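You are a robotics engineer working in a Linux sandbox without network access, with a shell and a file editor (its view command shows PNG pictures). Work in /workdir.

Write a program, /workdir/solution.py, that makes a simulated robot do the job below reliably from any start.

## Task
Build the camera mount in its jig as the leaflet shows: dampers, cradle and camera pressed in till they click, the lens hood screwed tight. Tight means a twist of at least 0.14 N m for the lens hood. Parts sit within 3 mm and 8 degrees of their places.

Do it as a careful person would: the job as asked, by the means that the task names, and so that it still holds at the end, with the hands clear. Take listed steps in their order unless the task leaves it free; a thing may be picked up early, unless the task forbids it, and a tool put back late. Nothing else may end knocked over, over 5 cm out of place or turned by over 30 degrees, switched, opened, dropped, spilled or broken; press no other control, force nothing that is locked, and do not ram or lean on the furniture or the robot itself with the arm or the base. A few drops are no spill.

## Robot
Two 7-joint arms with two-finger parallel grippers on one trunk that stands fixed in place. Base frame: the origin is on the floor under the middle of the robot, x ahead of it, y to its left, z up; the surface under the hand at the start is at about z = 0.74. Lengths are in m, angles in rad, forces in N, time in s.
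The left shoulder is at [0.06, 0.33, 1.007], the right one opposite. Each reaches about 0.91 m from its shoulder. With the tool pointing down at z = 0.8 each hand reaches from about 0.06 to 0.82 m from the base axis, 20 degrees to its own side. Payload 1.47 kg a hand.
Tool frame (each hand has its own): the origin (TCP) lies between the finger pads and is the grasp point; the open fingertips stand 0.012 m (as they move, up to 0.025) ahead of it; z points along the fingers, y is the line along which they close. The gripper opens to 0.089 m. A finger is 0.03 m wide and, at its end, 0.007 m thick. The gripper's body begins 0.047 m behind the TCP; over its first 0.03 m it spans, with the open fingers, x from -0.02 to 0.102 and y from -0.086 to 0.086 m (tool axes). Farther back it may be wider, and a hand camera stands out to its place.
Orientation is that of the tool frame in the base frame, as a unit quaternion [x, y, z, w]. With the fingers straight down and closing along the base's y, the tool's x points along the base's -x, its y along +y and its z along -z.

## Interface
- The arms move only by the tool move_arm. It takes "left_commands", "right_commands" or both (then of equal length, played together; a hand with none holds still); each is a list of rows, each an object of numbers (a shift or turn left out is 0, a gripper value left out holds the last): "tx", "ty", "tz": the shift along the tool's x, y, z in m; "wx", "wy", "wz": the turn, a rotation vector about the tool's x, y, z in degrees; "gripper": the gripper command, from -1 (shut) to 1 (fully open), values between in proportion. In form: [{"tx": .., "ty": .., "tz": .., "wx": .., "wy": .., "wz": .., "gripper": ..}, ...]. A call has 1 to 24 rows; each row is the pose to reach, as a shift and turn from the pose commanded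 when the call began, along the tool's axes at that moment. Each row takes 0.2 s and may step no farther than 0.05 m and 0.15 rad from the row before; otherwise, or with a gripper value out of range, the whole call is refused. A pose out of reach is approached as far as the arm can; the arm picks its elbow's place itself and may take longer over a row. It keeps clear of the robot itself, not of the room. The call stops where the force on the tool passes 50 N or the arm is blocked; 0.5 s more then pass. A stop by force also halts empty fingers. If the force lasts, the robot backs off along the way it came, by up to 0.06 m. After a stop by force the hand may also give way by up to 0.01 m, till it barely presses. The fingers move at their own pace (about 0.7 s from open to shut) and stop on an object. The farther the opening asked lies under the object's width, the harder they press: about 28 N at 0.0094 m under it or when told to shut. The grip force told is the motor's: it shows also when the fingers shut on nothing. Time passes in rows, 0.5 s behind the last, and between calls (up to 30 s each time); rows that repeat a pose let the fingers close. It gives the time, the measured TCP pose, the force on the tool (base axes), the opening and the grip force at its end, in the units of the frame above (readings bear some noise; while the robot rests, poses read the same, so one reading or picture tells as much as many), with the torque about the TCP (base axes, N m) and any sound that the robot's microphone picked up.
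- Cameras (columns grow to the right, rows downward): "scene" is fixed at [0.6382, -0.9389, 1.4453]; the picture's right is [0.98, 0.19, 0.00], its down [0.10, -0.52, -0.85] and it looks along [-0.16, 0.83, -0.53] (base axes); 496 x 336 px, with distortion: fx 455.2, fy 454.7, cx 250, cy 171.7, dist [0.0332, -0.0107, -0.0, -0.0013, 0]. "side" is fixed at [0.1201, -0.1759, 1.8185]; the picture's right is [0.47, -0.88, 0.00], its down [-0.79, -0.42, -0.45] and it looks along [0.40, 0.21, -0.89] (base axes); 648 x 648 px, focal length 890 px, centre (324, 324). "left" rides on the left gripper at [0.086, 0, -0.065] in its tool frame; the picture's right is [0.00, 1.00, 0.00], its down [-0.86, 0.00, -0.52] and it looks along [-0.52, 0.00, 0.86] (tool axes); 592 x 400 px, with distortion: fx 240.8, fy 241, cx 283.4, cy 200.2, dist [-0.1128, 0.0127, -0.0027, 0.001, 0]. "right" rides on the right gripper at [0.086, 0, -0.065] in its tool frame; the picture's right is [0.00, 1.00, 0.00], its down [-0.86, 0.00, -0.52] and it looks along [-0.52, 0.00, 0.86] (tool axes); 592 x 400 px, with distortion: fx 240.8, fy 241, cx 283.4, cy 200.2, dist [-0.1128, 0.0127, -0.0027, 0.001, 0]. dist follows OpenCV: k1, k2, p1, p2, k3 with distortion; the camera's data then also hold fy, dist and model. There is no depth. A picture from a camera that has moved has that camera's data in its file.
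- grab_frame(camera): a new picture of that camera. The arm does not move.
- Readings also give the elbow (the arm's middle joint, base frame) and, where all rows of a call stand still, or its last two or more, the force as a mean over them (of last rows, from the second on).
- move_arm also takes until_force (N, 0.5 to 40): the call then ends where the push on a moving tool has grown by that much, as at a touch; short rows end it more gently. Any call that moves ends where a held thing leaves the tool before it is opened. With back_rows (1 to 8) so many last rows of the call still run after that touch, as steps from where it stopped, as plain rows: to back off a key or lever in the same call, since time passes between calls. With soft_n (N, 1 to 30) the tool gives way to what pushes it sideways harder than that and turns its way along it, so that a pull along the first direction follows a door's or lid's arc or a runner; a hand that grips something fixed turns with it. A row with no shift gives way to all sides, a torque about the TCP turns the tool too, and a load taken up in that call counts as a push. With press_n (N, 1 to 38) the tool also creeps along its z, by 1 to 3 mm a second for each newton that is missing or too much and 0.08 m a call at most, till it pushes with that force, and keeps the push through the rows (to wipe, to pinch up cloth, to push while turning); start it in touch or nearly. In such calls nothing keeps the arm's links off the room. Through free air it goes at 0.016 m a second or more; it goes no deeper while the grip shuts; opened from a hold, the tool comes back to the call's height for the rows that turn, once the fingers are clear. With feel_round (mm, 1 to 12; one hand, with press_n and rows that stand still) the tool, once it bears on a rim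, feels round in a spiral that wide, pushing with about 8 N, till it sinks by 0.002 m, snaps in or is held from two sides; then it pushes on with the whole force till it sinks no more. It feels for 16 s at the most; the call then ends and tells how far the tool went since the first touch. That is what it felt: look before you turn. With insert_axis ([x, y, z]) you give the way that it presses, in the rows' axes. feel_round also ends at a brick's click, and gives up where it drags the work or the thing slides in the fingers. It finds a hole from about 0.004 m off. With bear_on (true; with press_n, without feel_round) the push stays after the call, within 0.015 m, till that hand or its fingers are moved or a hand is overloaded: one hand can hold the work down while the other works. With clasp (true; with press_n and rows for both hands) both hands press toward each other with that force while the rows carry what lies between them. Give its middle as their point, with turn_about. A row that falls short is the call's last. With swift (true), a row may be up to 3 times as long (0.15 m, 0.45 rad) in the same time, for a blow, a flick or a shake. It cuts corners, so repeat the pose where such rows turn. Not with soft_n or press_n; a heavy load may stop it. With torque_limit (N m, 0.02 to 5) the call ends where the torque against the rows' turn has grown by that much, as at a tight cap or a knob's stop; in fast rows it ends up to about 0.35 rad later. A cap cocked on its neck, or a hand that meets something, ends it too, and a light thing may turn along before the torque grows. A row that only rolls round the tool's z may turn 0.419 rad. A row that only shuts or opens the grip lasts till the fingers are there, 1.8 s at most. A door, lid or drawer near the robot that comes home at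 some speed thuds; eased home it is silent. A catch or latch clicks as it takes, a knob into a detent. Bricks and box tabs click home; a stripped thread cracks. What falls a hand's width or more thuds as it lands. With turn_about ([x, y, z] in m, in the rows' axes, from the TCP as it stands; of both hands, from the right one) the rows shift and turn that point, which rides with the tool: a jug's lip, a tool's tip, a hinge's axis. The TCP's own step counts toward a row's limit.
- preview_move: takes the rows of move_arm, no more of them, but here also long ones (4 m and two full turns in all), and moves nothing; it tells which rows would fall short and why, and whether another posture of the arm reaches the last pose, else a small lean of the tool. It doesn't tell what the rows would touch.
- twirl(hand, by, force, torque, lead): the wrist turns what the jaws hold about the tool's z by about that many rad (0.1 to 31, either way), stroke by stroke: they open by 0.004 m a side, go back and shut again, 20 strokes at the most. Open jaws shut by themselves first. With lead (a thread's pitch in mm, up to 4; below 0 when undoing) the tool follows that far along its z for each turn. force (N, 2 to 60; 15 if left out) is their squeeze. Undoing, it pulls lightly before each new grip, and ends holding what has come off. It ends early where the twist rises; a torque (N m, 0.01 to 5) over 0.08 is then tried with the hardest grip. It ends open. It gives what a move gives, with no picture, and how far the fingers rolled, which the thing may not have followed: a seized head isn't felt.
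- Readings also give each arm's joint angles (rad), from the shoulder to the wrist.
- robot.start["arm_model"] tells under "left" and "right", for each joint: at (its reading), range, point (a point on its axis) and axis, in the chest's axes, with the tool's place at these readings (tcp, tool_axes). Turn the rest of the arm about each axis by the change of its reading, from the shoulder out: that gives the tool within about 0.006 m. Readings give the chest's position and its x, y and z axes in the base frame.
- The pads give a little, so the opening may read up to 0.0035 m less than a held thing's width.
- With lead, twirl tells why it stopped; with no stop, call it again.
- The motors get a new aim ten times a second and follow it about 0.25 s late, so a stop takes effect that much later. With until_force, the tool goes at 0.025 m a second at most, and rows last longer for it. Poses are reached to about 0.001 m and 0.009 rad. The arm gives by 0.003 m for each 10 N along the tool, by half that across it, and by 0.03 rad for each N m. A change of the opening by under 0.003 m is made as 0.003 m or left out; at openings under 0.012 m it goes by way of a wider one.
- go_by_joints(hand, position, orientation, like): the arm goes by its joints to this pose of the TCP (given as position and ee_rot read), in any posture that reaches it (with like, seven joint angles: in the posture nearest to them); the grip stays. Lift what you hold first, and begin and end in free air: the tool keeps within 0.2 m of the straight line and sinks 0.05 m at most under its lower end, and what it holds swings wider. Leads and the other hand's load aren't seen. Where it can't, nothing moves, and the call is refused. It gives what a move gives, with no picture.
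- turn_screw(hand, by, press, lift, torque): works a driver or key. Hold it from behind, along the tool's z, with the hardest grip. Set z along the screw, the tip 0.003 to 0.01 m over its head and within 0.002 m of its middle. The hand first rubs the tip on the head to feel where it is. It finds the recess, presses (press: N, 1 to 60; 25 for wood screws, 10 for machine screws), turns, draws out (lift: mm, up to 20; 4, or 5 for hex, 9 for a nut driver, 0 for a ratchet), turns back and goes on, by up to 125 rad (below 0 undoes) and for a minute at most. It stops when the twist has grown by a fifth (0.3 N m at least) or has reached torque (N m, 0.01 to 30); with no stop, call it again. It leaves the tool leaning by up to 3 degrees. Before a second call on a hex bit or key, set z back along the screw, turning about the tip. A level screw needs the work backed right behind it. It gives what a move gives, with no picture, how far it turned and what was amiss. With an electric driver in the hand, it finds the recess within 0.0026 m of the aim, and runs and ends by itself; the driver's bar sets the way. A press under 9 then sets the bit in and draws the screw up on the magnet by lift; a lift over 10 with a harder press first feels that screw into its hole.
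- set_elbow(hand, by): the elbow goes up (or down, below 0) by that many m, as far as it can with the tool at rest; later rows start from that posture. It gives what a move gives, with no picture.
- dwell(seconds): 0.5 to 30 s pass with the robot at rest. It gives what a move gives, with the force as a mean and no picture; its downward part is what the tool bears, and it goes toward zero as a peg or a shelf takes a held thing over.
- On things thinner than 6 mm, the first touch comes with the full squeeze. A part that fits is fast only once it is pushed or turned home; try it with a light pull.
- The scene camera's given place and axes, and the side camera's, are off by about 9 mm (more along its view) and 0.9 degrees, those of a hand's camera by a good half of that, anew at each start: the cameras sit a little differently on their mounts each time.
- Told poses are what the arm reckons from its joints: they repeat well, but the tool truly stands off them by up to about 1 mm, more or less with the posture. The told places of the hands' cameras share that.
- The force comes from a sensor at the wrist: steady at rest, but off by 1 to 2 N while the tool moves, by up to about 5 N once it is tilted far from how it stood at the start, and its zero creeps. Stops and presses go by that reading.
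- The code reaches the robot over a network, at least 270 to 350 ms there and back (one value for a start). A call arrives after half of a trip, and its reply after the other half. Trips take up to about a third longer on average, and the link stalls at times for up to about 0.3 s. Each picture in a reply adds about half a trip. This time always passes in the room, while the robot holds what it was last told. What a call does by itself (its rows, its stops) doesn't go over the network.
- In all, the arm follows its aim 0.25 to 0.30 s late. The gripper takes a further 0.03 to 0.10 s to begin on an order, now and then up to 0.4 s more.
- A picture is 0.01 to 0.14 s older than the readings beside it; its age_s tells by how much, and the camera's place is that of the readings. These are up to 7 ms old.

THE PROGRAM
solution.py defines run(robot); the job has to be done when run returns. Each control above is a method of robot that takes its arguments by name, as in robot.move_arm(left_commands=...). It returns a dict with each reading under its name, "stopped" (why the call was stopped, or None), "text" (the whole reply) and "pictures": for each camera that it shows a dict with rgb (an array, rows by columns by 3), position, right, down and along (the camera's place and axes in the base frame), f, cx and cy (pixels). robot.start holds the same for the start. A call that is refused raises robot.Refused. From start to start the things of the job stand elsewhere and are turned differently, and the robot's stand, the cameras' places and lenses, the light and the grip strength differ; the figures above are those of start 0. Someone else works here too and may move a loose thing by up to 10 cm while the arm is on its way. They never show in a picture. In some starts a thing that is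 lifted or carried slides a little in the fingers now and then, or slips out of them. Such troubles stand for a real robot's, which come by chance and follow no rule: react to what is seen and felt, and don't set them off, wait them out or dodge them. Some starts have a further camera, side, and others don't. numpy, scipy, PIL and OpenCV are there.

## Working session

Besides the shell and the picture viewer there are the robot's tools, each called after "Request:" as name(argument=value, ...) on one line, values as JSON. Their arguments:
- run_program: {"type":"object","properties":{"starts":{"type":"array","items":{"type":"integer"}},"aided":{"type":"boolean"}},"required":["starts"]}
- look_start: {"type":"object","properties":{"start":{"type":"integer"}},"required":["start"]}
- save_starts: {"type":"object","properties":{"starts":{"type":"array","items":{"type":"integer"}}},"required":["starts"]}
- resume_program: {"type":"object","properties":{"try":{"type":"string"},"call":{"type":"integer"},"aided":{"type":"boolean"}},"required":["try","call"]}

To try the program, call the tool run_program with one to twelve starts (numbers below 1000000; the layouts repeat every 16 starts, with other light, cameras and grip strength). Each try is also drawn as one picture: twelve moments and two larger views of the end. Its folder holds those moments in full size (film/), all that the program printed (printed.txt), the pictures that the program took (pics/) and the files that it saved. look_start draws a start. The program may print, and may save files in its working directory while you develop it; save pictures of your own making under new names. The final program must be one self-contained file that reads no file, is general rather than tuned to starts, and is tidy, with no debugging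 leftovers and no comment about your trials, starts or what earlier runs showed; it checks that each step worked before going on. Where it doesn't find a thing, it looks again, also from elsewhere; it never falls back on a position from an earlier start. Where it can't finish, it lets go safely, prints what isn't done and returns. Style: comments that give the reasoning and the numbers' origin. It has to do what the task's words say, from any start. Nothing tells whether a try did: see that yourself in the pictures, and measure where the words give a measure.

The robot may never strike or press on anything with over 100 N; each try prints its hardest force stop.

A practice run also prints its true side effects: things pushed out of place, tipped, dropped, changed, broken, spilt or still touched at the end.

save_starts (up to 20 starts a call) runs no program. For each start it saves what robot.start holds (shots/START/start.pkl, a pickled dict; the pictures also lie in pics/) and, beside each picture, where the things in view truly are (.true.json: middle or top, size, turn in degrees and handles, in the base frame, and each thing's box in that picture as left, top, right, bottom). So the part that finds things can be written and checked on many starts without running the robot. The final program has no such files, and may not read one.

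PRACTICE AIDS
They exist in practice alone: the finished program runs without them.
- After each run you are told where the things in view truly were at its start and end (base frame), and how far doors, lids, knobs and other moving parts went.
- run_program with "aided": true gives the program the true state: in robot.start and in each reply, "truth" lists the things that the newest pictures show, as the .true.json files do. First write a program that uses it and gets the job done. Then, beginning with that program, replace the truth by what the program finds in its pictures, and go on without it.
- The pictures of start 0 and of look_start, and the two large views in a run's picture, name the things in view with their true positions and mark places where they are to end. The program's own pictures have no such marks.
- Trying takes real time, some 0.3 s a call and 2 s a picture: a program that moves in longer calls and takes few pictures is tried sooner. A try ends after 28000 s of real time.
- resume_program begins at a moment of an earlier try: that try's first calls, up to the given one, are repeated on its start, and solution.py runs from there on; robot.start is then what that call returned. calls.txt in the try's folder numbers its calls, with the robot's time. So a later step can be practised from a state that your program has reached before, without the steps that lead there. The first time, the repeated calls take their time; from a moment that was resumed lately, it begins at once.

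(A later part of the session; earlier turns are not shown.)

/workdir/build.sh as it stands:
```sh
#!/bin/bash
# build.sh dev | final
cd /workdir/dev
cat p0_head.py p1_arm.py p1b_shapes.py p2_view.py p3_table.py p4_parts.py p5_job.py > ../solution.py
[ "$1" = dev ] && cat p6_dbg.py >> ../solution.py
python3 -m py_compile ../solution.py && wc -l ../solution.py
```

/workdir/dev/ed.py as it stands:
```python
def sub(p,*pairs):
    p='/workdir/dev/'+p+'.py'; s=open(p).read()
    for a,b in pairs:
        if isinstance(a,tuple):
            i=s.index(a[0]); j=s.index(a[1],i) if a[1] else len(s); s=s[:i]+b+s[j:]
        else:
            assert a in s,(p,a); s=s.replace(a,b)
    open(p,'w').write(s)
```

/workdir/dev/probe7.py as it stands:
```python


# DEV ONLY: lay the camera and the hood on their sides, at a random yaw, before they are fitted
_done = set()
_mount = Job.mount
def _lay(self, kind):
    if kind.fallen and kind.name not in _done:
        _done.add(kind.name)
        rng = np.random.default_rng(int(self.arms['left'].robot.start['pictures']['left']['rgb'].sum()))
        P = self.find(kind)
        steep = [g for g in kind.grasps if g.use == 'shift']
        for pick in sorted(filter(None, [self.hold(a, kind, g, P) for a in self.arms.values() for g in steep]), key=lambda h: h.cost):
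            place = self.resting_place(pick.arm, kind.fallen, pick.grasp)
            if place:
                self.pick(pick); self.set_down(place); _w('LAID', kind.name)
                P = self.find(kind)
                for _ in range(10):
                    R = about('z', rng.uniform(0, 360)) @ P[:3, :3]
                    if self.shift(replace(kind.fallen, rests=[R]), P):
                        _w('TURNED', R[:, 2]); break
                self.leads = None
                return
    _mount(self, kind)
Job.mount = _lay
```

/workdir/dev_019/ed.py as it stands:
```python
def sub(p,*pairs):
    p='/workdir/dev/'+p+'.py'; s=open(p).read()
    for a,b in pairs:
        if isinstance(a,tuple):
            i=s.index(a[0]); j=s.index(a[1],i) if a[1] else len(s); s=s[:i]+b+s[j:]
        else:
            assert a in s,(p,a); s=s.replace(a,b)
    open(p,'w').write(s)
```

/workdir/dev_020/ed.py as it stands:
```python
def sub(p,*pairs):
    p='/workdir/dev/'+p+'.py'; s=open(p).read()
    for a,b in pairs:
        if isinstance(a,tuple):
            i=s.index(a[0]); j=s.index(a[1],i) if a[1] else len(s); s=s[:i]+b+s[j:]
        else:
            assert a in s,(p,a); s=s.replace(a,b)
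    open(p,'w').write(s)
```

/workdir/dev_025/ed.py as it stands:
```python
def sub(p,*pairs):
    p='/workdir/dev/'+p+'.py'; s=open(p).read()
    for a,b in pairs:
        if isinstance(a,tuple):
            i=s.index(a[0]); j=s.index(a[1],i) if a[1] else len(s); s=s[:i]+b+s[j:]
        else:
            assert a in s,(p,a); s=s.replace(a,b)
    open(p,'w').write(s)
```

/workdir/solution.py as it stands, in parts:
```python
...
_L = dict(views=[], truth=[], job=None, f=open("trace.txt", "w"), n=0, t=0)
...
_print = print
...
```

Request:
run_program(starts=[320,321,322,323,324,325], aided=true)

```text
start 320: the program ran to its end; ended at 509 s after 282 calls; force stops 0; side effects: none; picture: runs/027_start320/film.png
truly, at the start (base frame, m): rubber damper middle [0.655, 0.236, 0.76], turned 63.0 degrees; rubber damper middle [0.431, 0.067, 0.76], turned 152.0 degrees; rubber damper middle [0.742, 0.134, 0.76], turned 13.0 degrees; rubber damper middle [0.529, 0.206, 0.76], turned 10.0 degrees; camera cradle middle [0.561, -0.197, 0.747], turned -65.0 degrees; mapping camera middle [0.672, -0.07, 0.766], turned 32.0 degrees; lens hood middle [0.463, 0.139, 0.749], turned -135.0 degrees; cradle rest middle [0.55, -0.1, 0.747], turned -90.0 degrees; hanger plate middle [0.58, 0.09, 0.764], turned -90.0 degrees; damper holder middle [0.565, 0.295, 0.747], turned -90.0 degrees
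truly, at the end (base frame, m): rubber damper middle [0.599, 0.132, 0.778], turned 62.0 degrees; rubber damper middle [0.561, 0.132, 0.778], turned 180.0 degrees; rubber damper middle [0.599, 0.046, 0.778], turned 160.0 degrees; rubber damper middle [0.561, 0.046, 0.778], turned -10.0 degrees; camera cradle middle [0.58, 0.089, 0.792], turned 90.0 degrees; mapping camera middle [0.672, -0.07, 0.766], turned 32.0 degrees; lens hood middle [0.463, 0.139, 0.749], turned -135.0 degrees
 0. ],
       [ 0. ,  0. ,  0. ,  1. ]]), gap=0
[263] Setback: Grasp(tool=array([[-0.6,  0. , -0.8,  0. ],
       [ 0. ,  1. ,  0. ,  0. ],
       [ 0.8,  0. , -0.6,  0. ],
       [ 0. ,  0. ,  0. ,  1. ]]), gap=0
[264] Setback: Grasp(tool=array([[-0.6,  0. , -0.8,  0. ],
       [ 0. ,  1. ,  0. ,  0. ],
       [ 0.8,  0. , -0.6,  0. ],
       [ 0. ,  0. ,  0. ,  1. ]]), gap=0
[265] Setback: Grasp(tool=array([[-0.6,  0. , -0.8,  0. ],
       [ 0. ,  1. ,  0. ,  0. ],
       [ 0.8,  0. , -0.6,  0. ],
       [ 0. ,  0. ,  0. ,  1. ]]), gap=0
[266] Setback: Grasp(tool=array([[-0.6,  0. , -0.8,  0. ],
       [ 0. ,  1. ,  0. ,  0. ],
       [ 0.8,  0. , -0.6,  0. ],
       [ 0. ,  0. ,  0. ,  1. ]]), gap=0
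[267] Setback: Grasp(tool=array([[-0.6,  0. , -0.8,  0. ],
       [ 0. ,  1. ,  0. ,  0. ],
       [ 0.8,  0. , -0.6,  0. ],
       [ 0. ,  0. ,  0. ,  1. ]]), gap=0
[268] Setback: Grasp(tool=array([[-0.6,  0. , -0.8,  0. ],
       [ 0. ,  1. ,  0. ,  0. ],
       [ 0.8,  0. , -0.6,  0. ],
       [ 0. ,  0. ,  0. ,  1. ]]), gap=0
[269] Setback: Grasp(tool=array([[-0.6,  0. , -0.8,  0. ],
       [ 0. ,  1. ,  0. ,  0. ],
       [ 0.8,  0. , -0.6,  0. ],
       [ 0. ,  0. ,  0. ,  1. ]]), gap=0
[270] Setback: Grasp(tool=array([[-0.6,  0. , -0.8,  0. ],
       [ 0. ,  1. ,  0. ,  0. ],
       [ 0.8,  0. , -0.6,  0. ],
       [ 0. ,  0. ,  0. ,  1. ]]), gap=0
[271] Setback: Grasp(tool=array([[-0.6,  0. , -0.8,  0. ],
       [ 0. ,  1. ,  0. ,  0. ],
       [ 0.8,  0. , -0.6,  0. ],
       [ 0. ,  0. ,  0. ,  1. ]]), gap=0
[272] Setback: Grasp(tool=array([[-0.6,  0. , -0.8,  0. ],
       [ 0. ,  1. ,  0. ,  0. ],
       [ 0.8,  0. , -0.6,  0. ],
       [ 0. ,  0. ,  0. ,  1. ]]), gap=0
[273] Setback: Grasp(tool=array([[-0.6,  0. , -0.8,  0. ],
       [ 0. ,  1. ,  0. ,  0. ],
       [ 0.8,  0. , -0.6,  0. ],
       [ 0. ,  0. ,  0. ,  1. ]]), gap=0
[274] Setback: Grasp(tool=array([[-0.6,  0. , -0.8,  0. ],
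       [ 0. ,  1. ,  0. ,  0. ],
       [ 0.8,  0. , -0.6,  0. ],
       [ 0. ,  0. ,  0. ,  1. ]]), gap=0
[275] Setback: Grasp(tool=array([[-0.6,  0. , -0.8,  0. ],
       [ 0. ,  1. ,  0. ,  0. ],
       [ 0.8,  0. , -0.6,  0. ],
       [ 0. ,  0. ,  0. ,  1. ]]), gap=0
[276] Setback: Grasp(tool=array([[-0.6,  0. , -0.8,  0. ],
       [ 0. ,  1. ,  0. ,  0. ],
       [ 0.8,  0. , -0.6,  0. ],
       [ 0. ,  0. ,  0. ,  1. ]]), gap=0
[282] Not done: 1 x camera not fitted; 1 x lens hood not fitted; the lens hood is not tight
[282] sim 509 s, cpu 37 s, 62 views

start 321: the program ran to its end; ended at 522 s after 282 calls; force stops 0; side effects: none; picture: runs/027_start321/film.png
truly, at the start (base frame, m): rubber damper middle [0.668, 0.106, 0.76], turned 142.0 degrees; rubber damper middle [0.706, 0.193, 0.76], turned 47.0 degrees; rubber damper middle [0.367, 0.21, 0.76], turned -130.0 degrees; rubber damper middle [0.469, 0.148, 0.76], turned 90.0 degrees; camera cradle middle [0.411, -0.064, 0.747], turned 31.0 degrees; mapping camera middle [0.635, -0.043, 0.766], turned 118.0 degrees; lens hood middle [0.442, 0.082, 0.749], turned -61.0 degrees; damper holder middle [0.565, 0.295, 0.747], turned -90.0 degrees; cradle rest middle [0.55, -0.1, 0.747], turned -90.0 degrees; hanger plate middle [0.58, 0.09, 0.764], turned -90.0 degrees
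truly, at the end (base frame, m): rubber damper middle [0.561, 0.047, 0.778], turned 133.0 degrees; rubber damper middle [0.599, 0.133, 0.778], turned 86.0 degrees; rubber damper middle [0.561, 0.133, 0.778], turned -111.0 degrees; rubber damper middle [0.599, 0.047, 0.778], turned 105.0 degrees; camera cradle middle [0.58, 0.09, 0.792], turned 90.0 degrees; mapping camera middle [0.635, -0.043, 0.766], turned 118.0 degrees; lens hood middle [0.442, 0.082, 0.749], turned -61.0 degrees
 0. ],
       [ 0. ,  0. ,  0. ,  1. ]]), gap=0
[263] Setback: Grasp(tool=array([[-0. , -1. , -0. ,  0. ],
       [-0.6,  0. , -0.8,  0. ],
       [ 0.8,  0. , -0.6,  0. ],
       [ 0. ,  0. ,  0. ,  1. ]]), gap=0
[264] Setback: Grasp(tool=array([[-0. , -1. , -0. ,  0. ],
       [-0.6,  0. , -0.8,  0. ],
       [ 0.8,  0. , -0.6,  0. ],
       [ 0. ,  0. ,  0. ,  1. ]]), gap=0
[265] Setback: Grasp(tool=array([[-0. , -1. , -0. ,  0. ],
       [-0.6,  0. , -0.8,  0. ],
       [ 0.8,  0. , -0.6,  0. ],
       [ 0. ,  0. ,  0. ,  1. ]]), gap=0
[266] Setback: Grasp(tool=array([[-0. , -1. , -0. ,  0. ],
       [-0.6,  0. , -0.8,  0. ],
       [ 0.8,  0. , -0.6,  0. ],
       [ 0. ,  0. ,  0. ,  1. ]]), gap=0
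[267] Setback: Grasp(tool=array([[-0. , -1. , -0. ,  0. ],
       [-0.6,  0. , -0.8,  0. ],
       [ 0.8,  0. , -0.6,  0. ],
       [ 0. ,  0. ,  0. ,  1. ]]), gap=0
[268] Setback: Grasp(tool=array([[-0. , -1. , -0. ,  0. ],
       [-0.6,  0. , -0.8,  0. ],
       [ 0.8,  0. , -0.6,  0. ],
       [ 0. ,  0. ,  0. ,  1. ]]), gap=0
[269] Setback: Grasp(tool=array([[-0. , -1. , -0. ,  0. ],
       [-0.6,  0. , -0.8,  0. ],
       [ 0.8,  0. , -0.6,  0. ],
       [ 0. ,  0. ,  0. ,  1. ]]), gap=0
[270] Setback: Grasp(tool=array([[-0. , -1. , -0. ,  0. ],
       [-0.6,  0. , -0.8,  0. ],
       [ 0.8,  0. , -0.6,  0. ],
       [ 0. ,  0. ,  0. ,  1. ]]), gap=0
[271] Setback: Grasp(tool=array([[-0. , -1. , -0. ,  0. ],
       [-0.6,  0. , -0.8,  0. ],
       [ 0.8,  0. , -0.6,  0. ],
       [ 0. ,  0. ,  0. ,  1. ]]), gap=0
[272] Setback: Grasp(tool=array([[-0. , -1. , -0. ,  0. ],
       [-0.6,  0. , -0.8,  0. ],
       [ 0.8,  0. , -0.6,  0. ],
       [ 0. ,  0. ,  0. ,  1. ]]), gap=0
[273] Setback: Grasp(tool=array([[-0. , -1. , -0. ,  0. ],
       [-0.6,  0. , -0.8,  0. ],
       [ 0.8,  0. , -0.6,  0. ],
       [ 0. ,  0. ,  0. ,  1. ]]), gap=0
[274] Setback: Grasp(tool=array([[-0. , -1. , -0. ,  0. ],
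       [-0.6,  0. , -0.8,  0. ],
       [ 0.8,  0. , -0.6,  0. ],
       [ 0. ,  0. ,  0. ,  1. ]]), gap=0
[275] Setback: Grasp(tool=array([[-0. , -1. , -0. ,  0. ],
       [-0.6,  0. , -0.8,  0. ],
       [ 0.8,  0. , -0.6,  0. ],
       [ 0. ,  0. ,  0. ,  1. ]]), gap=0
[276] Setback: Grasp(tool=array([[-0. , -1. , -0. ,  0. ],
       [-0.6,  0. , -0.8,  0. ],
       [ 0.8,  0. , -0.6,  0. ],
       [ 0. ,  0. ,  0. ,  1. ]]), gap=0
[282] Not done: 1 x camera not fitted; 1 x lens hood not fitted; the lens hood is not tight
[282] sim 522 s, cpu 35 s, 62 views

start 322: the program ran to its end; ended at 802 s after 439 calls; force stops 0; side effects: none; picture: runs/027_start322/film.png
truly, at the start (base frame, m): rubber damper middle [0.716, 0.241, 0.76], turned 75.0 degrees; rubber damper middle [0.724, 0.305, 0.76], turned 10.0 degrees; rubber damper middle [0.457, 0.084, 0.76], turned -9.0 degrees; rubber damper middle [0.703, -0.071, 0.76], turned -146.0 degrees; camera cradle middle [0.617, -0.188, 0.76], turned -148.0 degrees; mapping camera middle [0.843, -0.16, 0.766], turned -70.0 degrees; lens hood middle [0.528, -0.048, 0.749], turned 111.0 degrees; cradle rest middle [0.6, -0.15, 0.747], turned -90.0 degrees; damper holder middle [0.615, 0.245, 0.747], turned -90.0 degrees; hanger plate middle [0.63, 0.04, 0.764], turned -90.0 degrees
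truly, at the end (base frame, m): rubber damper middle [0.611, 0.083, 0.778], turned 88.0 degrees; rubber damper middle [0.649, -0.003, 0.778], turned 46.0 degrees; rubber damper middle [0.649, 0.083, 0.778], turned 15.0 degrees; rubber damper middle [0.611, -0.003, 0.778], turned -165.0 degrees; camera cradle middle [0.63, 0.04, 0.792], turned -90.0 degrees; mapping camera middle [0.63, 0.04, 0.814], turned -90.0 degrees; lens hood middle [0.528, -0.048, 0.749], turned 111.0 degrees
   [ 0.8,  0. , -0.6,  0. ],
       [ 0. ,  0. ,  0. ,  1. ]]), gap=0
[420] Setback: Grasp(tool=array([[-0.6,  0. , -0.8,  0. ],
       [ 0. ,  1. ,  0. ,  0. ],
       [ 0.8,  0. , -0.6,  0. ],
       [ 0. ,  0. ,  0. ,  1. ]]), gap=0
[421] Setback: Grasp(tool=array([[-0.6,  0. , -0.8,  0. ],
       [ 0. ,  1. ,  0. ,  0. ],
       [ 0.8,  0. , -0.6,  0. ],
       [ 0. ,  0. ,  0. ,  1. ]]), gap=0
[422] Setback: Grasp(tool=array([[-0.6,  0. , -0.8,  0. ],
       [ 0. ,  1. ,  0. ,  0. ],
       [ 0.8,  0. , -0.6,  0. ],
       [ 0. ,  0. ,  0. ,  1. ]]), gap=0
[423] Setback: Grasp(tool=array([[-0.6,  0. , -0.8,  0. ],
       [ 0. ,  1. ,  0. ,  0. ],
       [ 0.8,  0. , -0.6,  0. ],
       [ 0. ,  0. ,  0. ,  1. ]]), gap=0
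[424] Setback: Grasp(tool=array([[-0.6,  0. , -0.8,  0. ],
       [ 0. ,  1. ,  0. ,  0. ],
       [ 0.8,  0. , -0.6,  0. ],
       [ 0. ,  0. ,  0. ,  1. ]]), gap=0
[425] Setback: Grasp(tool=array([[-0.6,  0. , -0.8,  0. ],
       [ 0. ,  1. ,  0. ,  0. ],
       [ 0.8,  0. , -0.6,  0. ],
       [ 0. ,  0. ,  0. ,  1. ]]), gap=0
[426] Setback: Grasp(tool=array([[-0.6,  0. , -0.8,  0. ],
       [ 0. ,  1. ,  0. ,  0. ],
       [ 0.8,  0. , -0.6,  0. ],
       [ 0. ,  0. ,  0. ,  1. ]]), gap=0
[427] Setback: Grasp(tool=array([[-0.6,  0. , -0.8,  0. ],
       [ 0. ,  1. ,  0. ,  0. ],
       [ 0.8,  0. , -0.6,  0. ],
       [ 0. ,  0. ,  0. ,  1. ]]), gap=0
[428] Setback: Grasp(tool=array([[-0.6,  0. , -0.8,  0. ],
       [ 0. ,  1. ,  0. ,  0. ],
       [ 0.8,  0. , -0.6,  0. ],
       [ 0. ,  0. ,  0. ,  1. ]]), gap=0
[429] Setback: Grasp(tool=array([[-0.6,  0. , -0.8,  0. ],
       [ 0. ,  1. ,  0. ,  0. ],
       [ 0.8,  0. , -0.6,  0. ],
       [ 0. ,  0. ,  0. ,  1. ]]), gap=0
[430] Setback: Grasp(tool=array([[-0.6,  0. , -0.8,  0. ],
       [ 0. ,  1. ,  0. ,  0. ],
       [ 0.8,  0. , -0.6,  0. ],
       [ 0. ,  0. ,  0. ,  1. ]]), gap=0
[431] Setback: Grasp(tool=array([[-0.6,  0. , -0.8,  0. ],
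       [ 0. ,  1. ,  0. ,  0. ],
       [ 0.8,  0. , -0.6,  0. ],
       [ 0. ,  0. ,  0. ,  1. ]]), gap=0
[432] Setback: Grasp(tool=array([[-0.6,  0. , -0.8,  0. ],
       [ 0. ,  1. ,  0. ,  0. ],
       [ 0.8,  0. , -0.6,  0. ],
       [ 0. ,  0. ,  0. ,  1. ]]), gap=0
[433] Setback: Grasp(tool=array([[-0.6,  0. , -0.8,  0. ],
       [ 0. ,  1. ,  0. ,  0. ],
       [ 0.8,  0. , -0.6,  0. ],
       [ 0. ,  0. ,  0. ,  1. ]]), gap=0
[439] Not done: 1 x lens hood not fitted; the lens hood is not tight
[439] sim 802 s, cpu 55 s, 106 views

start 323: the program ran to its end; ended at 602 s after 342 calls; force stops 0; side effects: none; picture: runs/027_start323/film.png
truly, at the start (base frame, m): rubber damper middle [0.667, 0.042, 0.76], turned -12.0 degrees; rubber damper middle [0.701, -0.109, 0.76], turned 90.0 degrees; rubber damper middle [0.558, 0.197, 0.76], turned 61.0 degrees; rubber damper middle [0.467, -0.041, 0.76], turned -52.0 degrees; camera cradle middle [0.543, -0.256, 0.76], turned -158.0 degrees; mapping camera middle [0.695, -0.176, 0.766], turned 28.0 degrees; lens hood middle [0.676, -0.269, 0.749], turned 30.0 degrees; cradle rest middle [0.565, -0.287, 0.747], turned -85.0 degrees; damper holder middle [0.565, 0.095, 0.747], turned -90.0 degrees; hanger plate middle [0.58, -0.11, 0.764], turned -90.0 degrees; mount leaflet middle [0.875, -0.101, 0.873], turned -94.0 degrees
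truly, at the end (base frame, m): rubber damper middle [0.599, -0.068, 0.778], turned -1.0 degrees; rubber damper middle [0.561, -0.068, 0.778], turned 88.0 degrees; rubber damper middle [0.561, -0.154, 0.778], turned 80.0 degrees; rubber damper middle [0.599, -0.154, 0.778], turned -72.0 degrees; camera cradle middle [0.58, -0.111, 0.792], turned -90.0 degrees; mapping camera middle [0.58, -0.111, 0.814], turned 90.0 degrees; lens hood middle [0.676, -0.27, 0.749], turned 30.0 degrees
    [ 0.8,  0. , -0.6,  0. ],
       [ 0. ,  0. ,  0. ,  1. ]]), gap=0
[323] Setback: Grasp(tool=array([[-0.6,  0. , -0.8,  0. ],
       [ 0. ,  1. ,  0. ,  0. ],
       [ 0.8,  0. , -0.6,  0. ],
       [ 0. ,  0. ,  0. ,  1. ]]), gap=0
[324] Setback: Grasp(tool=array([[-0.6,  0. , -0.8,  0. ],
       [ 0. ,  1. ,  0. ,  0. ],
       [ 0.8,  0. , -0.6,  0. ],
       [ 0. ,  0. ,  0. ,  1. ]]), gap=0
[325] Setback: Grasp(tool=array([[-0.6,  0. , -0.8,  0. ],
       [ 0. ,  1. ,  0. ,  0. ],
       [ 0.8,  0. , -0.6,  0. ],
       [ 0. ,  0. ,  0. ,  1. ]]), gap=0
[326] Setback: Grasp(tool=array([[-0.6,  0. , -0.8,  0. ],
       [ 0. ,  1. ,  0. ,  0. ],
       [ 0.8,  0. , -0.6,  0. ],
       [ 0. ,  0. ,  0. ,  1. ]]), gap=0
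[327] Setback: Grasp(tool=array([[-0.6,  0. , -0.8,  0. ],
       [ 0. ,  1. ,  0. ,  0. ],
       [ 0.8,  0. , -0.6,  0. ],
       [ 0. ,  0. ,  0. ,  1. ]]), gap=0
[328] Setback: Grasp(tool=array([[-0.6,  0. , -0.8,  0. ],
       [ 0. ,  1. ,  0. ,  0. ],
       [ 0.8,  0. , -0.6,  0. ],
       [ 0. ,  0. ,  0. ,  1. ]]), gap=0
[329] Setback: Grasp(tool=array([[-0.6,  0. , -0.8,  0. ],
       [ 0. ,  1. ,  0. ,  0. ],
       [ 0.8,  0. , -0.6,  0. ],
       [ 0. ,  0. ,  0. ,  1. ]]), gap=0
[330] Setback: Grasp(tool=array([[-0.6,  0. , -0.8,  0. ],
       [ 0. ,  1. ,  0. ,  0. ],
       [ 0.8,  0. , -0.6,  0. ],
       [ 0. ,  0. ,  0. ,  1. ]]), gap=0
[331] Setback: Grasp(tool=array([[-0.6,  0. , -0.8,  0. ],
       [ 0. ,  1. ,  0. ,  0. ],
       [ 0.8,  0. , -0.6,  0. ],
       [ 0. ,  0. ,  0. ,  1. ]]), gap=0
[332] Setback: Grasp(tool=array([[-0.6,  0. , -0.8,  0. ],
       [ 0. ,  1. ,  0. ,  0. ],
       [ 0.8,  0. , -0.6,  0. ],
       [ 0. ,  0. ,  0. ,  1. ]]), gap=0
[333] Setback: Grasp(tool=array([[-0.6,  0. , -0.8,  0. ],
       [ 0. ,  1. ,  0. ,  0. ],
       [ 0.8,  0. , -0.6,  0. ],
       [ 0. ,  0. ,  0. ,  1. ]]), gap=0
[334] Setback: Grasp(tool=array([[-0.6,  0. , -0.8,  0. ],
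       [ 0. ,  1. ,  0. ,  0. ],
       [ 0.8,  0. , -0.6,  0. ],
       [ 0. ,  0. ,  0. ,  1. ]]), gap=0
[335] Setback: Grasp(tool=array([[-0.6,  0. , -0.8,  0. ],
       [ 0. ,  1. ,  0. ,  0. ],
       [ 0.8,  0. , -0.6,  0. ],
       [ 0. ,  0. ,  0. ,  1. ]]), gap=0
[336] Setback: Grasp(tool=array([[-0.6,  0. , -0.8,  0. ],
       [ 0. ,  1. ,  0. ,  0. ],
       [ 0.8,  0. , -0.6,  0. ],
       [ 0. ,  0. ,  0. ,  1. ]]), gap=0
[342] Not done: 1 x lens hood not fitted; the lens hood is not tight
[342] sim 602 s, cpu 41 s, 76 views

start 324: the program ran to its end; ended at 544 s after 303 calls; force stops 0; side effects: none; picture: runs/027_start324/film.png
truly, at the start (base frame, m): rubber damper middle [0.743, 0.3, 0.76], turned 115.0 degrees; rubber damper middle [0.44, 0.162, 0.76], turned 83.0 degrees; rubber damper middle [0.759, 0.397, 0.76], turned -15.0 degrees; rubber damper middle [0.524, 0.126, 0.76], turned -16.0 degrees; camera cradle middle [0.655, -0.262, 0.747], turned 99.0 degrees; mapping camera middle [0.801, -0.187, 0.766], turned 159.0 degrees; lens hood middle [0.728, 0.083, 0.749], turned 7.0 degrees; damper holder middle [0.615, 0.295, 0.747], turned -90.0 degrees; hanger plate middle [0.63, 0.09, 0.764], turned -90.0 degrees
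truly, at the end (base frame, m): rubber damper middle [0.649, 0.047, 0.778], turned 110.0 degrees; rubber damper middle [0.649, 0.133, 0.778], turned 91.0 degrees; rubber damper middle [0.611, 0.133, 0.778], turned -16.0 degrees; rubber damper middle [0.611, 0.047, 0.778], turned -19.0 degrees; camera cradle middle [0.63, 0.09, 0.792], turned -90.0 degrees; mapping camera middle [0.802, -0.186, 0.766], turned 159.0 degrees; lens hood middle [0.728, 0.083, 0.749], turned 7.0 degrees
 0. ],
       [ 0. ,  0. ,  0. ,  1. ]]), gap=0
[285] Setback: Grasp(tool=array([[-0.6,  0. , -0.8,  0. ],
       [ 0. ,  1. ,  0. ,  0. ],
       [ 0.8,  0. , -0.6,  0. ],
       [ 0. ,  0. ,  0. ,  1. ]]), gap=0
[286] Setback: Grasp(tool=array([[-0.6,  0. , -0.8,  0. ],
       [ 0. ,  1. ,  0. ,  0. ],
       [ 0.8,  0. , -0.6,  0. ],
       [ 0. ,  0. ,  0. ,  1. ]]), gap=0
[287] Setback: Grasp(tool=array([[-0.6,  0. , -0.8,  0. ],
       [ 0. ,  1. ,  0. ,  0. ],
       [ 0.8,  0. , -0.6,  0. ],
       [ 0. ,  0. ,  0. ,  1. ]]), gap=0
[288] Setback: Grasp(tool=array([[-0.6,  0. , -0.8,  0. ],
       [ 0. ,  1. ,  0. ,  0. ],
       [ 0.8,  0. , -0.6,  0. ],
       [ 0. ,  0. ,  0. ,  1. ]]), gap=0
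[289] Setback: Grasp(tool=array([[-0.6,  0. , -0.8,  0. ],
       [ 0. ,  1. ,  0. ,  0. ],
       [ 0.8,  0. , -0.6,  0. ],
       [ 0. ,  0. ,  0. ,  1. ]]), gap=0
[290] Setback: Grasp(tool=array([[-0.6,  0. , -0.8,  0. ],
       [ 0. ,  1. ,  0. ,  0. ],
       [ 0.8,  0. , -0.6,  0. ],
       [ 0. ,  0. ,  0. ,  1. ]]), gap=0
[291] Setback: Grasp(tool=array([[-0.6,  0. , -0.8,  0. ],
       [ 0. ,  1. ,  0. ,  0. ],
       [ 0.8,  0. , -0.6,  0. ],
       [ 0. ,  0. ,  0. ,  1. ]]), gap=0
[292] Setback: Grasp(tool=array([[-0.6,  0. , -0.8,  0. ],
       [ 0. ,  1. ,  0. ,  0. ],
       [ 0.8,  0. , -0.6,  0. ],
       [ 0. ,  0. ,  0. ,  1. ]]), gap=0
[293] Setback: Grasp(tool=array([[-0.6,  0. , -0.8,  0. ],
       [ 0. ,  1. ,  0. ,  0. ],
       [ 0.8,  0. , -0.6,  0. ],
       [ 0. ,  0. ,  0. ,  1. ]]), gap=0
[294] Setback: Grasp(tool=array([[-0.6,  0. , -0.8,  0. ],
       [ 0. ,  1. ,  0. ,  0. ],
       [ 0.8,  0. , -0.6,  0. ],
       [ 0. ,  0. ,  0. ,  1. ]]), gap=0
[295] Setback: Grasp(tool=array([[-0.6,  0. , -0.8,  0. ],
       [ 0. ,  1. ,  0. ,  0. ],
       [ 0.8,  0. , -0.6,  0. ],
       [ 0. ,  0. ,  0. ,  1. ]]), gap=0
[296] Setback: Grasp(tool=array([[-0.6,  0. , -0.8,  0. ],
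       [ 0. ,  1. ,  0. ,  0. ],
       [ 0.8,  0. , -0.6,  0. ],
       [ 0. ,  0. ,  0. ,  1. ]]), gap=0
[297] Setback: Grasp(tool=array([[-0.6,  0. , -0.8,  0. ],
       [ 0. ,  1. ,  0. ,  0. ],
       [ 0.8,  0. , -0.6,  0. ],
       [ 0. ,  0. ,  0. ,  1. ]]), gap=0
[298] Setback: Grasp(tool=array([[-0.6,  0. , -0.8,  0. ],
       [ 0. ,  1. ,  0. ,  0. ],
       [ 0.8,  0. , -0.6,  0. ],
       [ 0. ,  0. ,  0. ,  1. ]]), gap=0
[303] Not done: 1 x camera not fitted; 1 x lens hood not fitted; the lens hood is not tight
[303] sim 544 s, cpu 39 s, 70 views

start 325: the program ran to its end; ended at 529 s after 300 calls; force stops 0; side effects: none; picture: runs/027_start325/film.png
truly, at the start (base frame, m): rubber damper middle [0.734, -0.183, 0.76], turned 153.0 degrees; rubber damper middle [0.657, -0.18, 0.76], turned -96.0 degrees; rubber damper middle [0.707, 0.2, 0.76], turned 80.0 degrees; rubber damper middle [0.55, -0.184, 0.76], turned 9.0 degrees; camera cradle middle [0.497, 0.006, 0.747], turned 25.0 degrees; mapping camera middle [0.685, -0.252, 0.766], turned -40.0 degrees; lens hood middle [0.771, -0.003, 0.749], turned -31.0 degrees; damper holder middle [0.615, 0.145, 0.747], turned -90.0 degrees; cradle rest middle [0.6, -0.25, 0.747], turned -90.0 degrees; hanger plate middle [0.63, -0.06, 0.764], turned -90.0 degrees
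truly, at the end (base frame, m): rubber damper middle [0.649, -0.103, 0.778], turned 157.0 degrees; rubber damper middle [0.611, -0.017, 0.778], turned -77.0 degrees; rubber damper middle [0.611, -0.103, 0.778], turned 84.0 degrees; rubber damper middle [0.649, -0.017, 0.778], turned 1.0 degrees; camera cradle middle [0.63, -0.06, 0.792], turned 90.0 degrees; mapping camera middle [0.687, -0.251, 0.766], turned -40.0 degrees; lens hood middle [0.771, -0.003, 0.749], turned -31.0 degrees
 0. ],
       [ 0. ,  0. ,  0. ,  1. ]]), gap=0
[281] Setback: Grasp(tool=array([[-0.6,  0. , -0.8,  0. ],
       [ 0. ,  1. ,  0. ,  0. ],
       [ 0.8,  0. , -0.6,  0. ],
       [ 0. ,  0. ,  0. ,  1. ]]), gap=0
[282] Setback: Grasp(tool=array([[-0.6,  0. , -0.8,  0. ],
       [ 0. ,  1. ,  0. ,  0. ],
       [ 0.8,  0. , -0.6,  0. ],
       [ 0. ,  0. ,  0. ,  1. ]]), gap=0
[283] Setback: Grasp(tool=array([[-0.6,  0. , -0.8,  0. ],
       [ 0. ,  1. ,  0. ,  0. ],
       [ 0.8,  0. , -0.6,  0. ],
       [ 0. ,  0. ,  0. ,  1. ]]), gap=0
[284] Setback: Grasp(tool=array([[-0.6,  0. , -0.8,  0. ],
       [ 0. ,  1. ,  0. ,  0. ],
       [ 0.8,  0. , -0.6,  0. ],
       [ 0. ,  0. ,  0. ,  1. ]]), gap=0
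[285] Setback: Grasp(tool=array([[-0.6,  0. , -0.8,  0. ],
       [ 0. ,  1. ,  0. ,  0. ],
       [ 0.8,  0. , -0.6,  0. ],
       [ 0. ,  0. ,  0. ,  1. ]]), gap=0
[286] Setback: Grasp(tool=array([[-0.6,  0. , -0.8,  0. ],
       [ 0. ,  1. ,  0. ,  0. ],
       [ 0.8,  0. , -0.6,  0. ],
       [ 0. ,  0. ,  0. ,  1. ]]), gap=0
[287] Setback: Grasp(tool=array([[-0.6,  0. , -0.8,  0. ],
       [ 0. ,  1. ,  0. ,  0. ],
       [ 0.8,  0. , -0.6,  0. ],
       [ 0. ,  0. ,  0. ,  1. ]]), gap=0
[288] Setback: Grasp(tool=array([[-0.6,  0. , -0.8,  0. ],
       [ 0. ,  1. ,  0. ,  0. ],
       [ 0.8,  0. , -0.6,  0. ],
       [ 0. ,  0. ,  0. ,  1. ]]), gap=0
[289] Setback: Grasp(tool=array([[-0.6,  0. , -0.8,  0. ],
       [ 0. ,  1. ,  0. ,  0. ],
       [ 0.8,  0. , -0.6,  0. ],
       [ 0. ,  0. ,  0. ,  1. ]]), gap=0
[290] Setback: Grasp(tool=array([[-0.6,  0. , -0.8,  0. ],
       [ 0. ,  1. ,  0. ,  0. ],
       [ 0.8,  0. , -0.6,  0. ],
       [ 0. ,  0. ,  0. ,  1. ]]), gap=0
[291] Setback: Grasp(tool=array([[-0.6,  0. , -0.8,  0. ],
       [ 0. ,  1. ,  0. ,  0. ],
       [ 0.8,  0. , -0.6,  0. ],
       [ 0. ,  0. ,  0. ,  1. ]]), gap=0
[292] Setback: Grasp(tool=array([[-0.6,  0. , -0.8,  0. ],
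       [ 0. ,  1. ,  0. ,  0. ],
       [ 0.8,  0. , -0.6,  0. ],
       [ 0. ,  0. ,  0. ,  1. ]]), gap=0
[293] Setback: Grasp(tool=array([[-0.6,  0. , -0.8,  0. ],
       [ 0. ,  1. ,  0. ,  0. ],
       [ 0.8,  0. , -0.6,  0. ],
       [ 0. ,  0. ,  0. ,  1. ]]), gap=0
[294] Setback: Grasp(tool=array([[-0.6,  0. , -0.8,  0. ],
       [ 0. ,  1. ,  0. ,  0. ],
       [ 0.8,  0. , -0.6,  0. ],
       [ 0. ,  0. ,  0. ,  1. ]]), gap=0
[300] Not done: 1 x camera not fitted; 1 x lens hood not fitted; the lens hood is not tight
[300] sim 528 s, cpu 35 s, 66 views
```

```bash
cd /workdir/dev; python3 - <<'E'
from ed import sub
sub('p6_dbg',("grasp {h.kind.grasps.index(h.grasp)} ","grasp {h.kind.grasps.index(h.grasp) if h.grasp in h.kind.grasps else '?'} "),
 ("""tuple(str(x)[:150] for x in a)
    _print(*a, **k)""","""tuple(str(x)[:70].replace('\\n', '') for x in a)
    if 'file' not in k and 'Setback' in a[1]:
        _L['s'] = _L.get('s', 0) + 1
        if _L['s'] > 5: return
    _print(*a, **k)"""))
E
cd ..; ./build.sh dev; cat dev/probe7.py >> solution.py
```

```text
1753 ../solution.py
```

Request:
run_program(starts=[320,321,322,323,324,325], aided=true)

```text
start 320: the program ran to its end; ended at 2599 s after 1397 calls; force stops 0; side effects: none; picture: runs/028_start320/film.png
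truly, at the start (base frame, m): rubber damper middle [0.655, 0.236, 0.76], turned 63.0 degrees; rubber damper middle [0.431, 0.067, 0.76], turned 152.0 degrees; rubber damper middle [0.742, 0.134, 0.76], turned 13.0 degrees; rubber damper middle [0.529, 0.206, 0.76], turned 10.0 degrees; camera cradle middle [0.561, -0.197, 0.747], turned -65.0 degrees; mapping camera middle [0.672, -0.07, 0.766], turned 32.0 degrees; lens hood middle [0.463, 0.139, 0.749], turned -135.0 degrees; cradle rest middle [0.55, -0.1, 0.747], turned -90.0 degrees; hanger plate middle [0.58, 0.09, 0.764], turned -90.0 degrees; damper holder middle [0.565, 0.295, 0.747], turned -90.0 degrees
truly, at the end (base frame, m): rubber damper middle [0.599, 0.133, 0.778], turned 55.0 degrees; rubber damper middle [0.561, 0.132, 0.778], turned 177.0 degrees; rubber damper middle [0.599, 0.047, 0.778], turned 144.0 degrees; rubber damper middle [0.561, 0.046, 0.778], turned -10.0 degrees; camera cradle middle [0.58, 0.09, 0.792], turned 90.0 degrees; mapping camera middle [0.58, 0.09, 0.814], turned 90.0 degrees; lens hood middle [0.47, 0.0, 0.761], turned -30.0 degrees
[1397] Not done: 1 x lens hood not fitted; the lens hood is not tight
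[1397] sim 2598 s, cpu 131 s, 298 views

start 321: the program ran to its end; ended at 1060 s after 484 calls; force stops 0; side effects: none; picture: runs/028_start321/film.png
truly, at the start (base frame, m): rubber damper middle [0.668, 0.106, 0.76], turned 142.0 degrees; rubber damper middle [0.706, 0.193, 0.76], turned 47.0 degrees; rubber damper middle [0.367, 0.21, 0.76], turned -130.0 degrees; rubber damper middle [0.469, 0.148, 0.76], turned 90.0 degrees; camera cradle middle [0.411, -0.064, 0.747], turned 31.0 degrees; mapping camera middle [0.635, -0.043, 0.766], turned 118.0 degrees; lens hood middle [0.442, 0.082, 0.749], turned -61.0 degrees; damper holder middle [0.565, 0.295, 0.747], turned -90.0 degrees; cradle rest middle [0.55, -0.1, 0.747], turned -90.0 degrees; hanger plate middle [0.58, 0.09, 0.764], turned -90.0 degrees
truly, at the end (base frame, m): rubber damper middle [0.56, 0.047, 0.778], turned 137.0 degrees; rubber damper middle [0.6, 0.133, 0.778], turned 3.0 degrees; rubber damper middle [0.562, 0.133, 0.778], turned -112.0 degrees; rubber damper middle [0.598, 0.047, 0.778], turned 104.0 degrees; camera cradle middle [0.58, 0.09, 0.792], turned 89.0 degrees; mapping camera middle [0.58, 0.09, 0.814], turned -91.0 degrees; lens hood middle [0.58, 0.09, 0.844], turned 33.0 degrees
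[246] Setback: the camera is not where it was
[252] Setback: no loose camera was where it had been seen
[296] Setback: the camera is not seen in the fingers
[484] The camera mount is built.
[484] sim 1060 s, cpu 70 s, 114 views

start 322: the program ran to its end; ended at 867 s after 413 calls; force stops 0; side effects: none; picture: runs/028_start322/film.png
truly, at the start (base frame, m): rubber damper middle [0.716, 0.241, 0.76], turned 75.0 degrees; rubber damper middle [0.724, 0.305, 0.76], turned 10.0 degrees; rubber damper middle [0.457, 0.084, 0.76], turned -9.0 degrees; rubber damper middle [0.703, -0.071, 0.76], turned -146.0 degrees; camera cradle middle [0.617, -0.188, 0.76], turned -148.0 degrees; mapping camera middle [0.843, -0.16, 0.766], turned -70.0 degrees; lens hood middle [0.528, -0.048, 0.749], turned 111.0 degrees; cradle rest middle [0.6, -0.15, 0.747], turned -90.0 degrees; damper holder middle [0.615, 0.245, 0.747], turned -90.0 degrees; hanger plate middle [0.63, 0.04, 0.764], turned -90.0 degrees
truly, at the end (base frame, m): rubber damper middle [0.612, 0.083, 0.778], turned 73.0 degrees; rubber damper middle [0.648, -0.003, 0.778], turned 33.0 degrees; rubber damper middle [0.65, 0.083, 0.778], turned 7.0 degrees; rubber damper middle [0.61, -0.003, 0.778], turned -154.0 degrees; camera cradle middle [0.63, 0.04, 0.792], turned -91.0 degrees; mapping camera middle [0.63, 0.04, 0.814], turned -91.0 degrees; lens hood middle [0.63, 0.04, 0.844], turned 78.0 degrees
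[413] The camera mount is built.
[413] sim 867 s, cpu 53 s, 100 views

start 323: the program ran to its end; ended at 1039 s after 498 calls; force stops 0; side effects: none; picture: runs/028_start323/film.png
truly, at the start (base frame, m): rubber damper middle [0.667, 0.042, 0.76], turned -12.0 degrees; rubber damper middle [0.701, -0.109, 0.76], turned 90.0 degrees; rubber damper middle [0.558, 0.197, 0.76], turned 61.0 degrees; rubber damper middle [0.467, -0.041, 0.76], turned -52.0 degrees; camera cradle middle [0.543, -0.256, 0.76], turned -158.0 degrees; mapping camera middle [0.695, -0.176, 0.766], turned 28.0 degrees; lens hood middle [0.676, -0.269, 0.749], turned 30.0 degrees; cradle rest middle [0.565, -0.287, 0.747], turned -85.0 degrees; damper holder middle [0.565, 0.095, 0.747], turned -90.0 degrees; hanger plate middle [0.58, -0.11, 0.764], turned -90.0 degrees; mount leaflet middle [0.875, -0.101, 0.873], turned -94.0 degrees
truly, at the end (base frame, m): rubber damper middle [0.6, -0.067, 0.778], turned 0.0 degrees; rubber damper middle [0.598, -0.153, 0.778], turned 39.0 degrees; rubber damper middle [0.56, -0.153, 0.778], turned 3.0 degrees; rubber damper middle [0.562, -0.067, 0.778], turned -50.0 degrees; camera cradle middle [0.58, -0.11, 0.792], turned -91.0 degrees; mapping camera middle [0.58, -0.11, 0.814], turned 89.0 degrees; lens hood middle [0.58, -0.11, 0.844], turned -130.0 degrees
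[168] Setback: the left arm was stopped (stopped in row 7 (left hand): the held thing
[200] Setback: the left arm was stopped (stopped in row 5 (left hand): the held thing
[418] Setback: the left hand has no free way
[498] The camera mount is built.
[498] sim 1039 s, cpu 57 s, 126 views

start 324: the program ran to its end; ended at 1096 s after 490 calls; force stops 0; side effects: none; picture: runs/028_start324/film.png
truly, at the start (base frame, m): rubber damper middle [0.743, 0.3, 0.76], turned 115.0 degrees; rubber damper middle [0.44, 0.162, 0.76], turned 83.0 degrees; rubber damper middle [0.759, 0.397, 0.76], turned -15.0 degrees; rubber damper middle [0.524, 0.126, 0.76], turned -16.0 degrees; camera cradle middle [0.655, -0.262, 0.747], turned 99.0 degrees; mapping camera middle [0.801, -0.187, 0.766], turned 159.0 degrees; lens hood middle [0.728, 0.083, 0.749], turned 7.0 degrees; damper holder middle [0.615, 0.295, 0.747], turned -90.0 degrees; hanger plate middle [0.63, 0.09, 0.764], turned -90.0 degrees
truly, at the end (base frame, m): rubber damper middle [0.612, 0.133, 0.778], turned 115.0 degrees; rubber damper middle [0.65, 0.133, 0.778], turned 90.0 degrees; rubber damper middle [0.648, 0.047, 0.778], turned -38.0 degrees; rubber damper middle [0.61, 0.047, 0.778], turned -19.0 degrees; camera cradle middle [0.63, 0.09, 0.792], turned -91.0 degrees; mapping camera middle [0.63, 0.09, 0.814], turned -91.0 degrees; lens hood middle [0.63, 0.09, 0.844], turned -147.0 degrees
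[490] The camera mount is built.
[490] sim 1096 s, cpu 62 s, 110 views

start 325: the program ran to its end; ended at 1125 s after 510 calls; force stops 0; side effects: none; picture: runs/028_start325/film.png
truly, at the start (base frame, m): rubber damper middle [0.734, -0.183, 0.76], turned 153.0 degrees; rubber damper middle [0.657, -0.18, 0.76], turned -96.0 degrees; rubber damper middle [0.707, 0.2, 0.76], turned 80.0 degrees; rubber damper middle [0.55, -0.184, 0.76], turned 9.0 degrees; camera cradle middle [0.497, 0.006, 0.747], turned 25.0 degrees; mapping camera middle [0.685, -0.252, 0.766], turned -40.0 degrees; lens hood middle [0.771, -0.003, 0.749], turned -31.0 degrees; damper holder middle [0.615, 0.145, 0.747], turned -90.0 degrees; cradle rest middle [0.6, -0.25, 0.747], turned -90.0 degrees; hanger plate middle [0.63, -0.06, 0.764], turned -90.0 degrees
truly, at the end (base frame, m): rubber damper middle [0.648, -0.103, 0.778], turned 153.0 degrees; rubber damper middle [0.612, -0.017, 0.778], turned -77.0 degrees; rubber damper middle [0.61, -0.103, 0.778], turned 88.0 degrees; rubber damper middle [0.65, -0.017, 0.778], turned 7.0 degrees; camera cradle middle [0.63, -0.06, 0.792], turned 89.0 degrees; mapping camera middle [0.63, -0.06, 0.814], turned -91.0 degrees; lens hood middle [0.63, -0.06, 0.844], turned 75.0 degrees
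[510] The camera mount is built.
[510] sim 1125 s, cpu 68 s, 116 views
```

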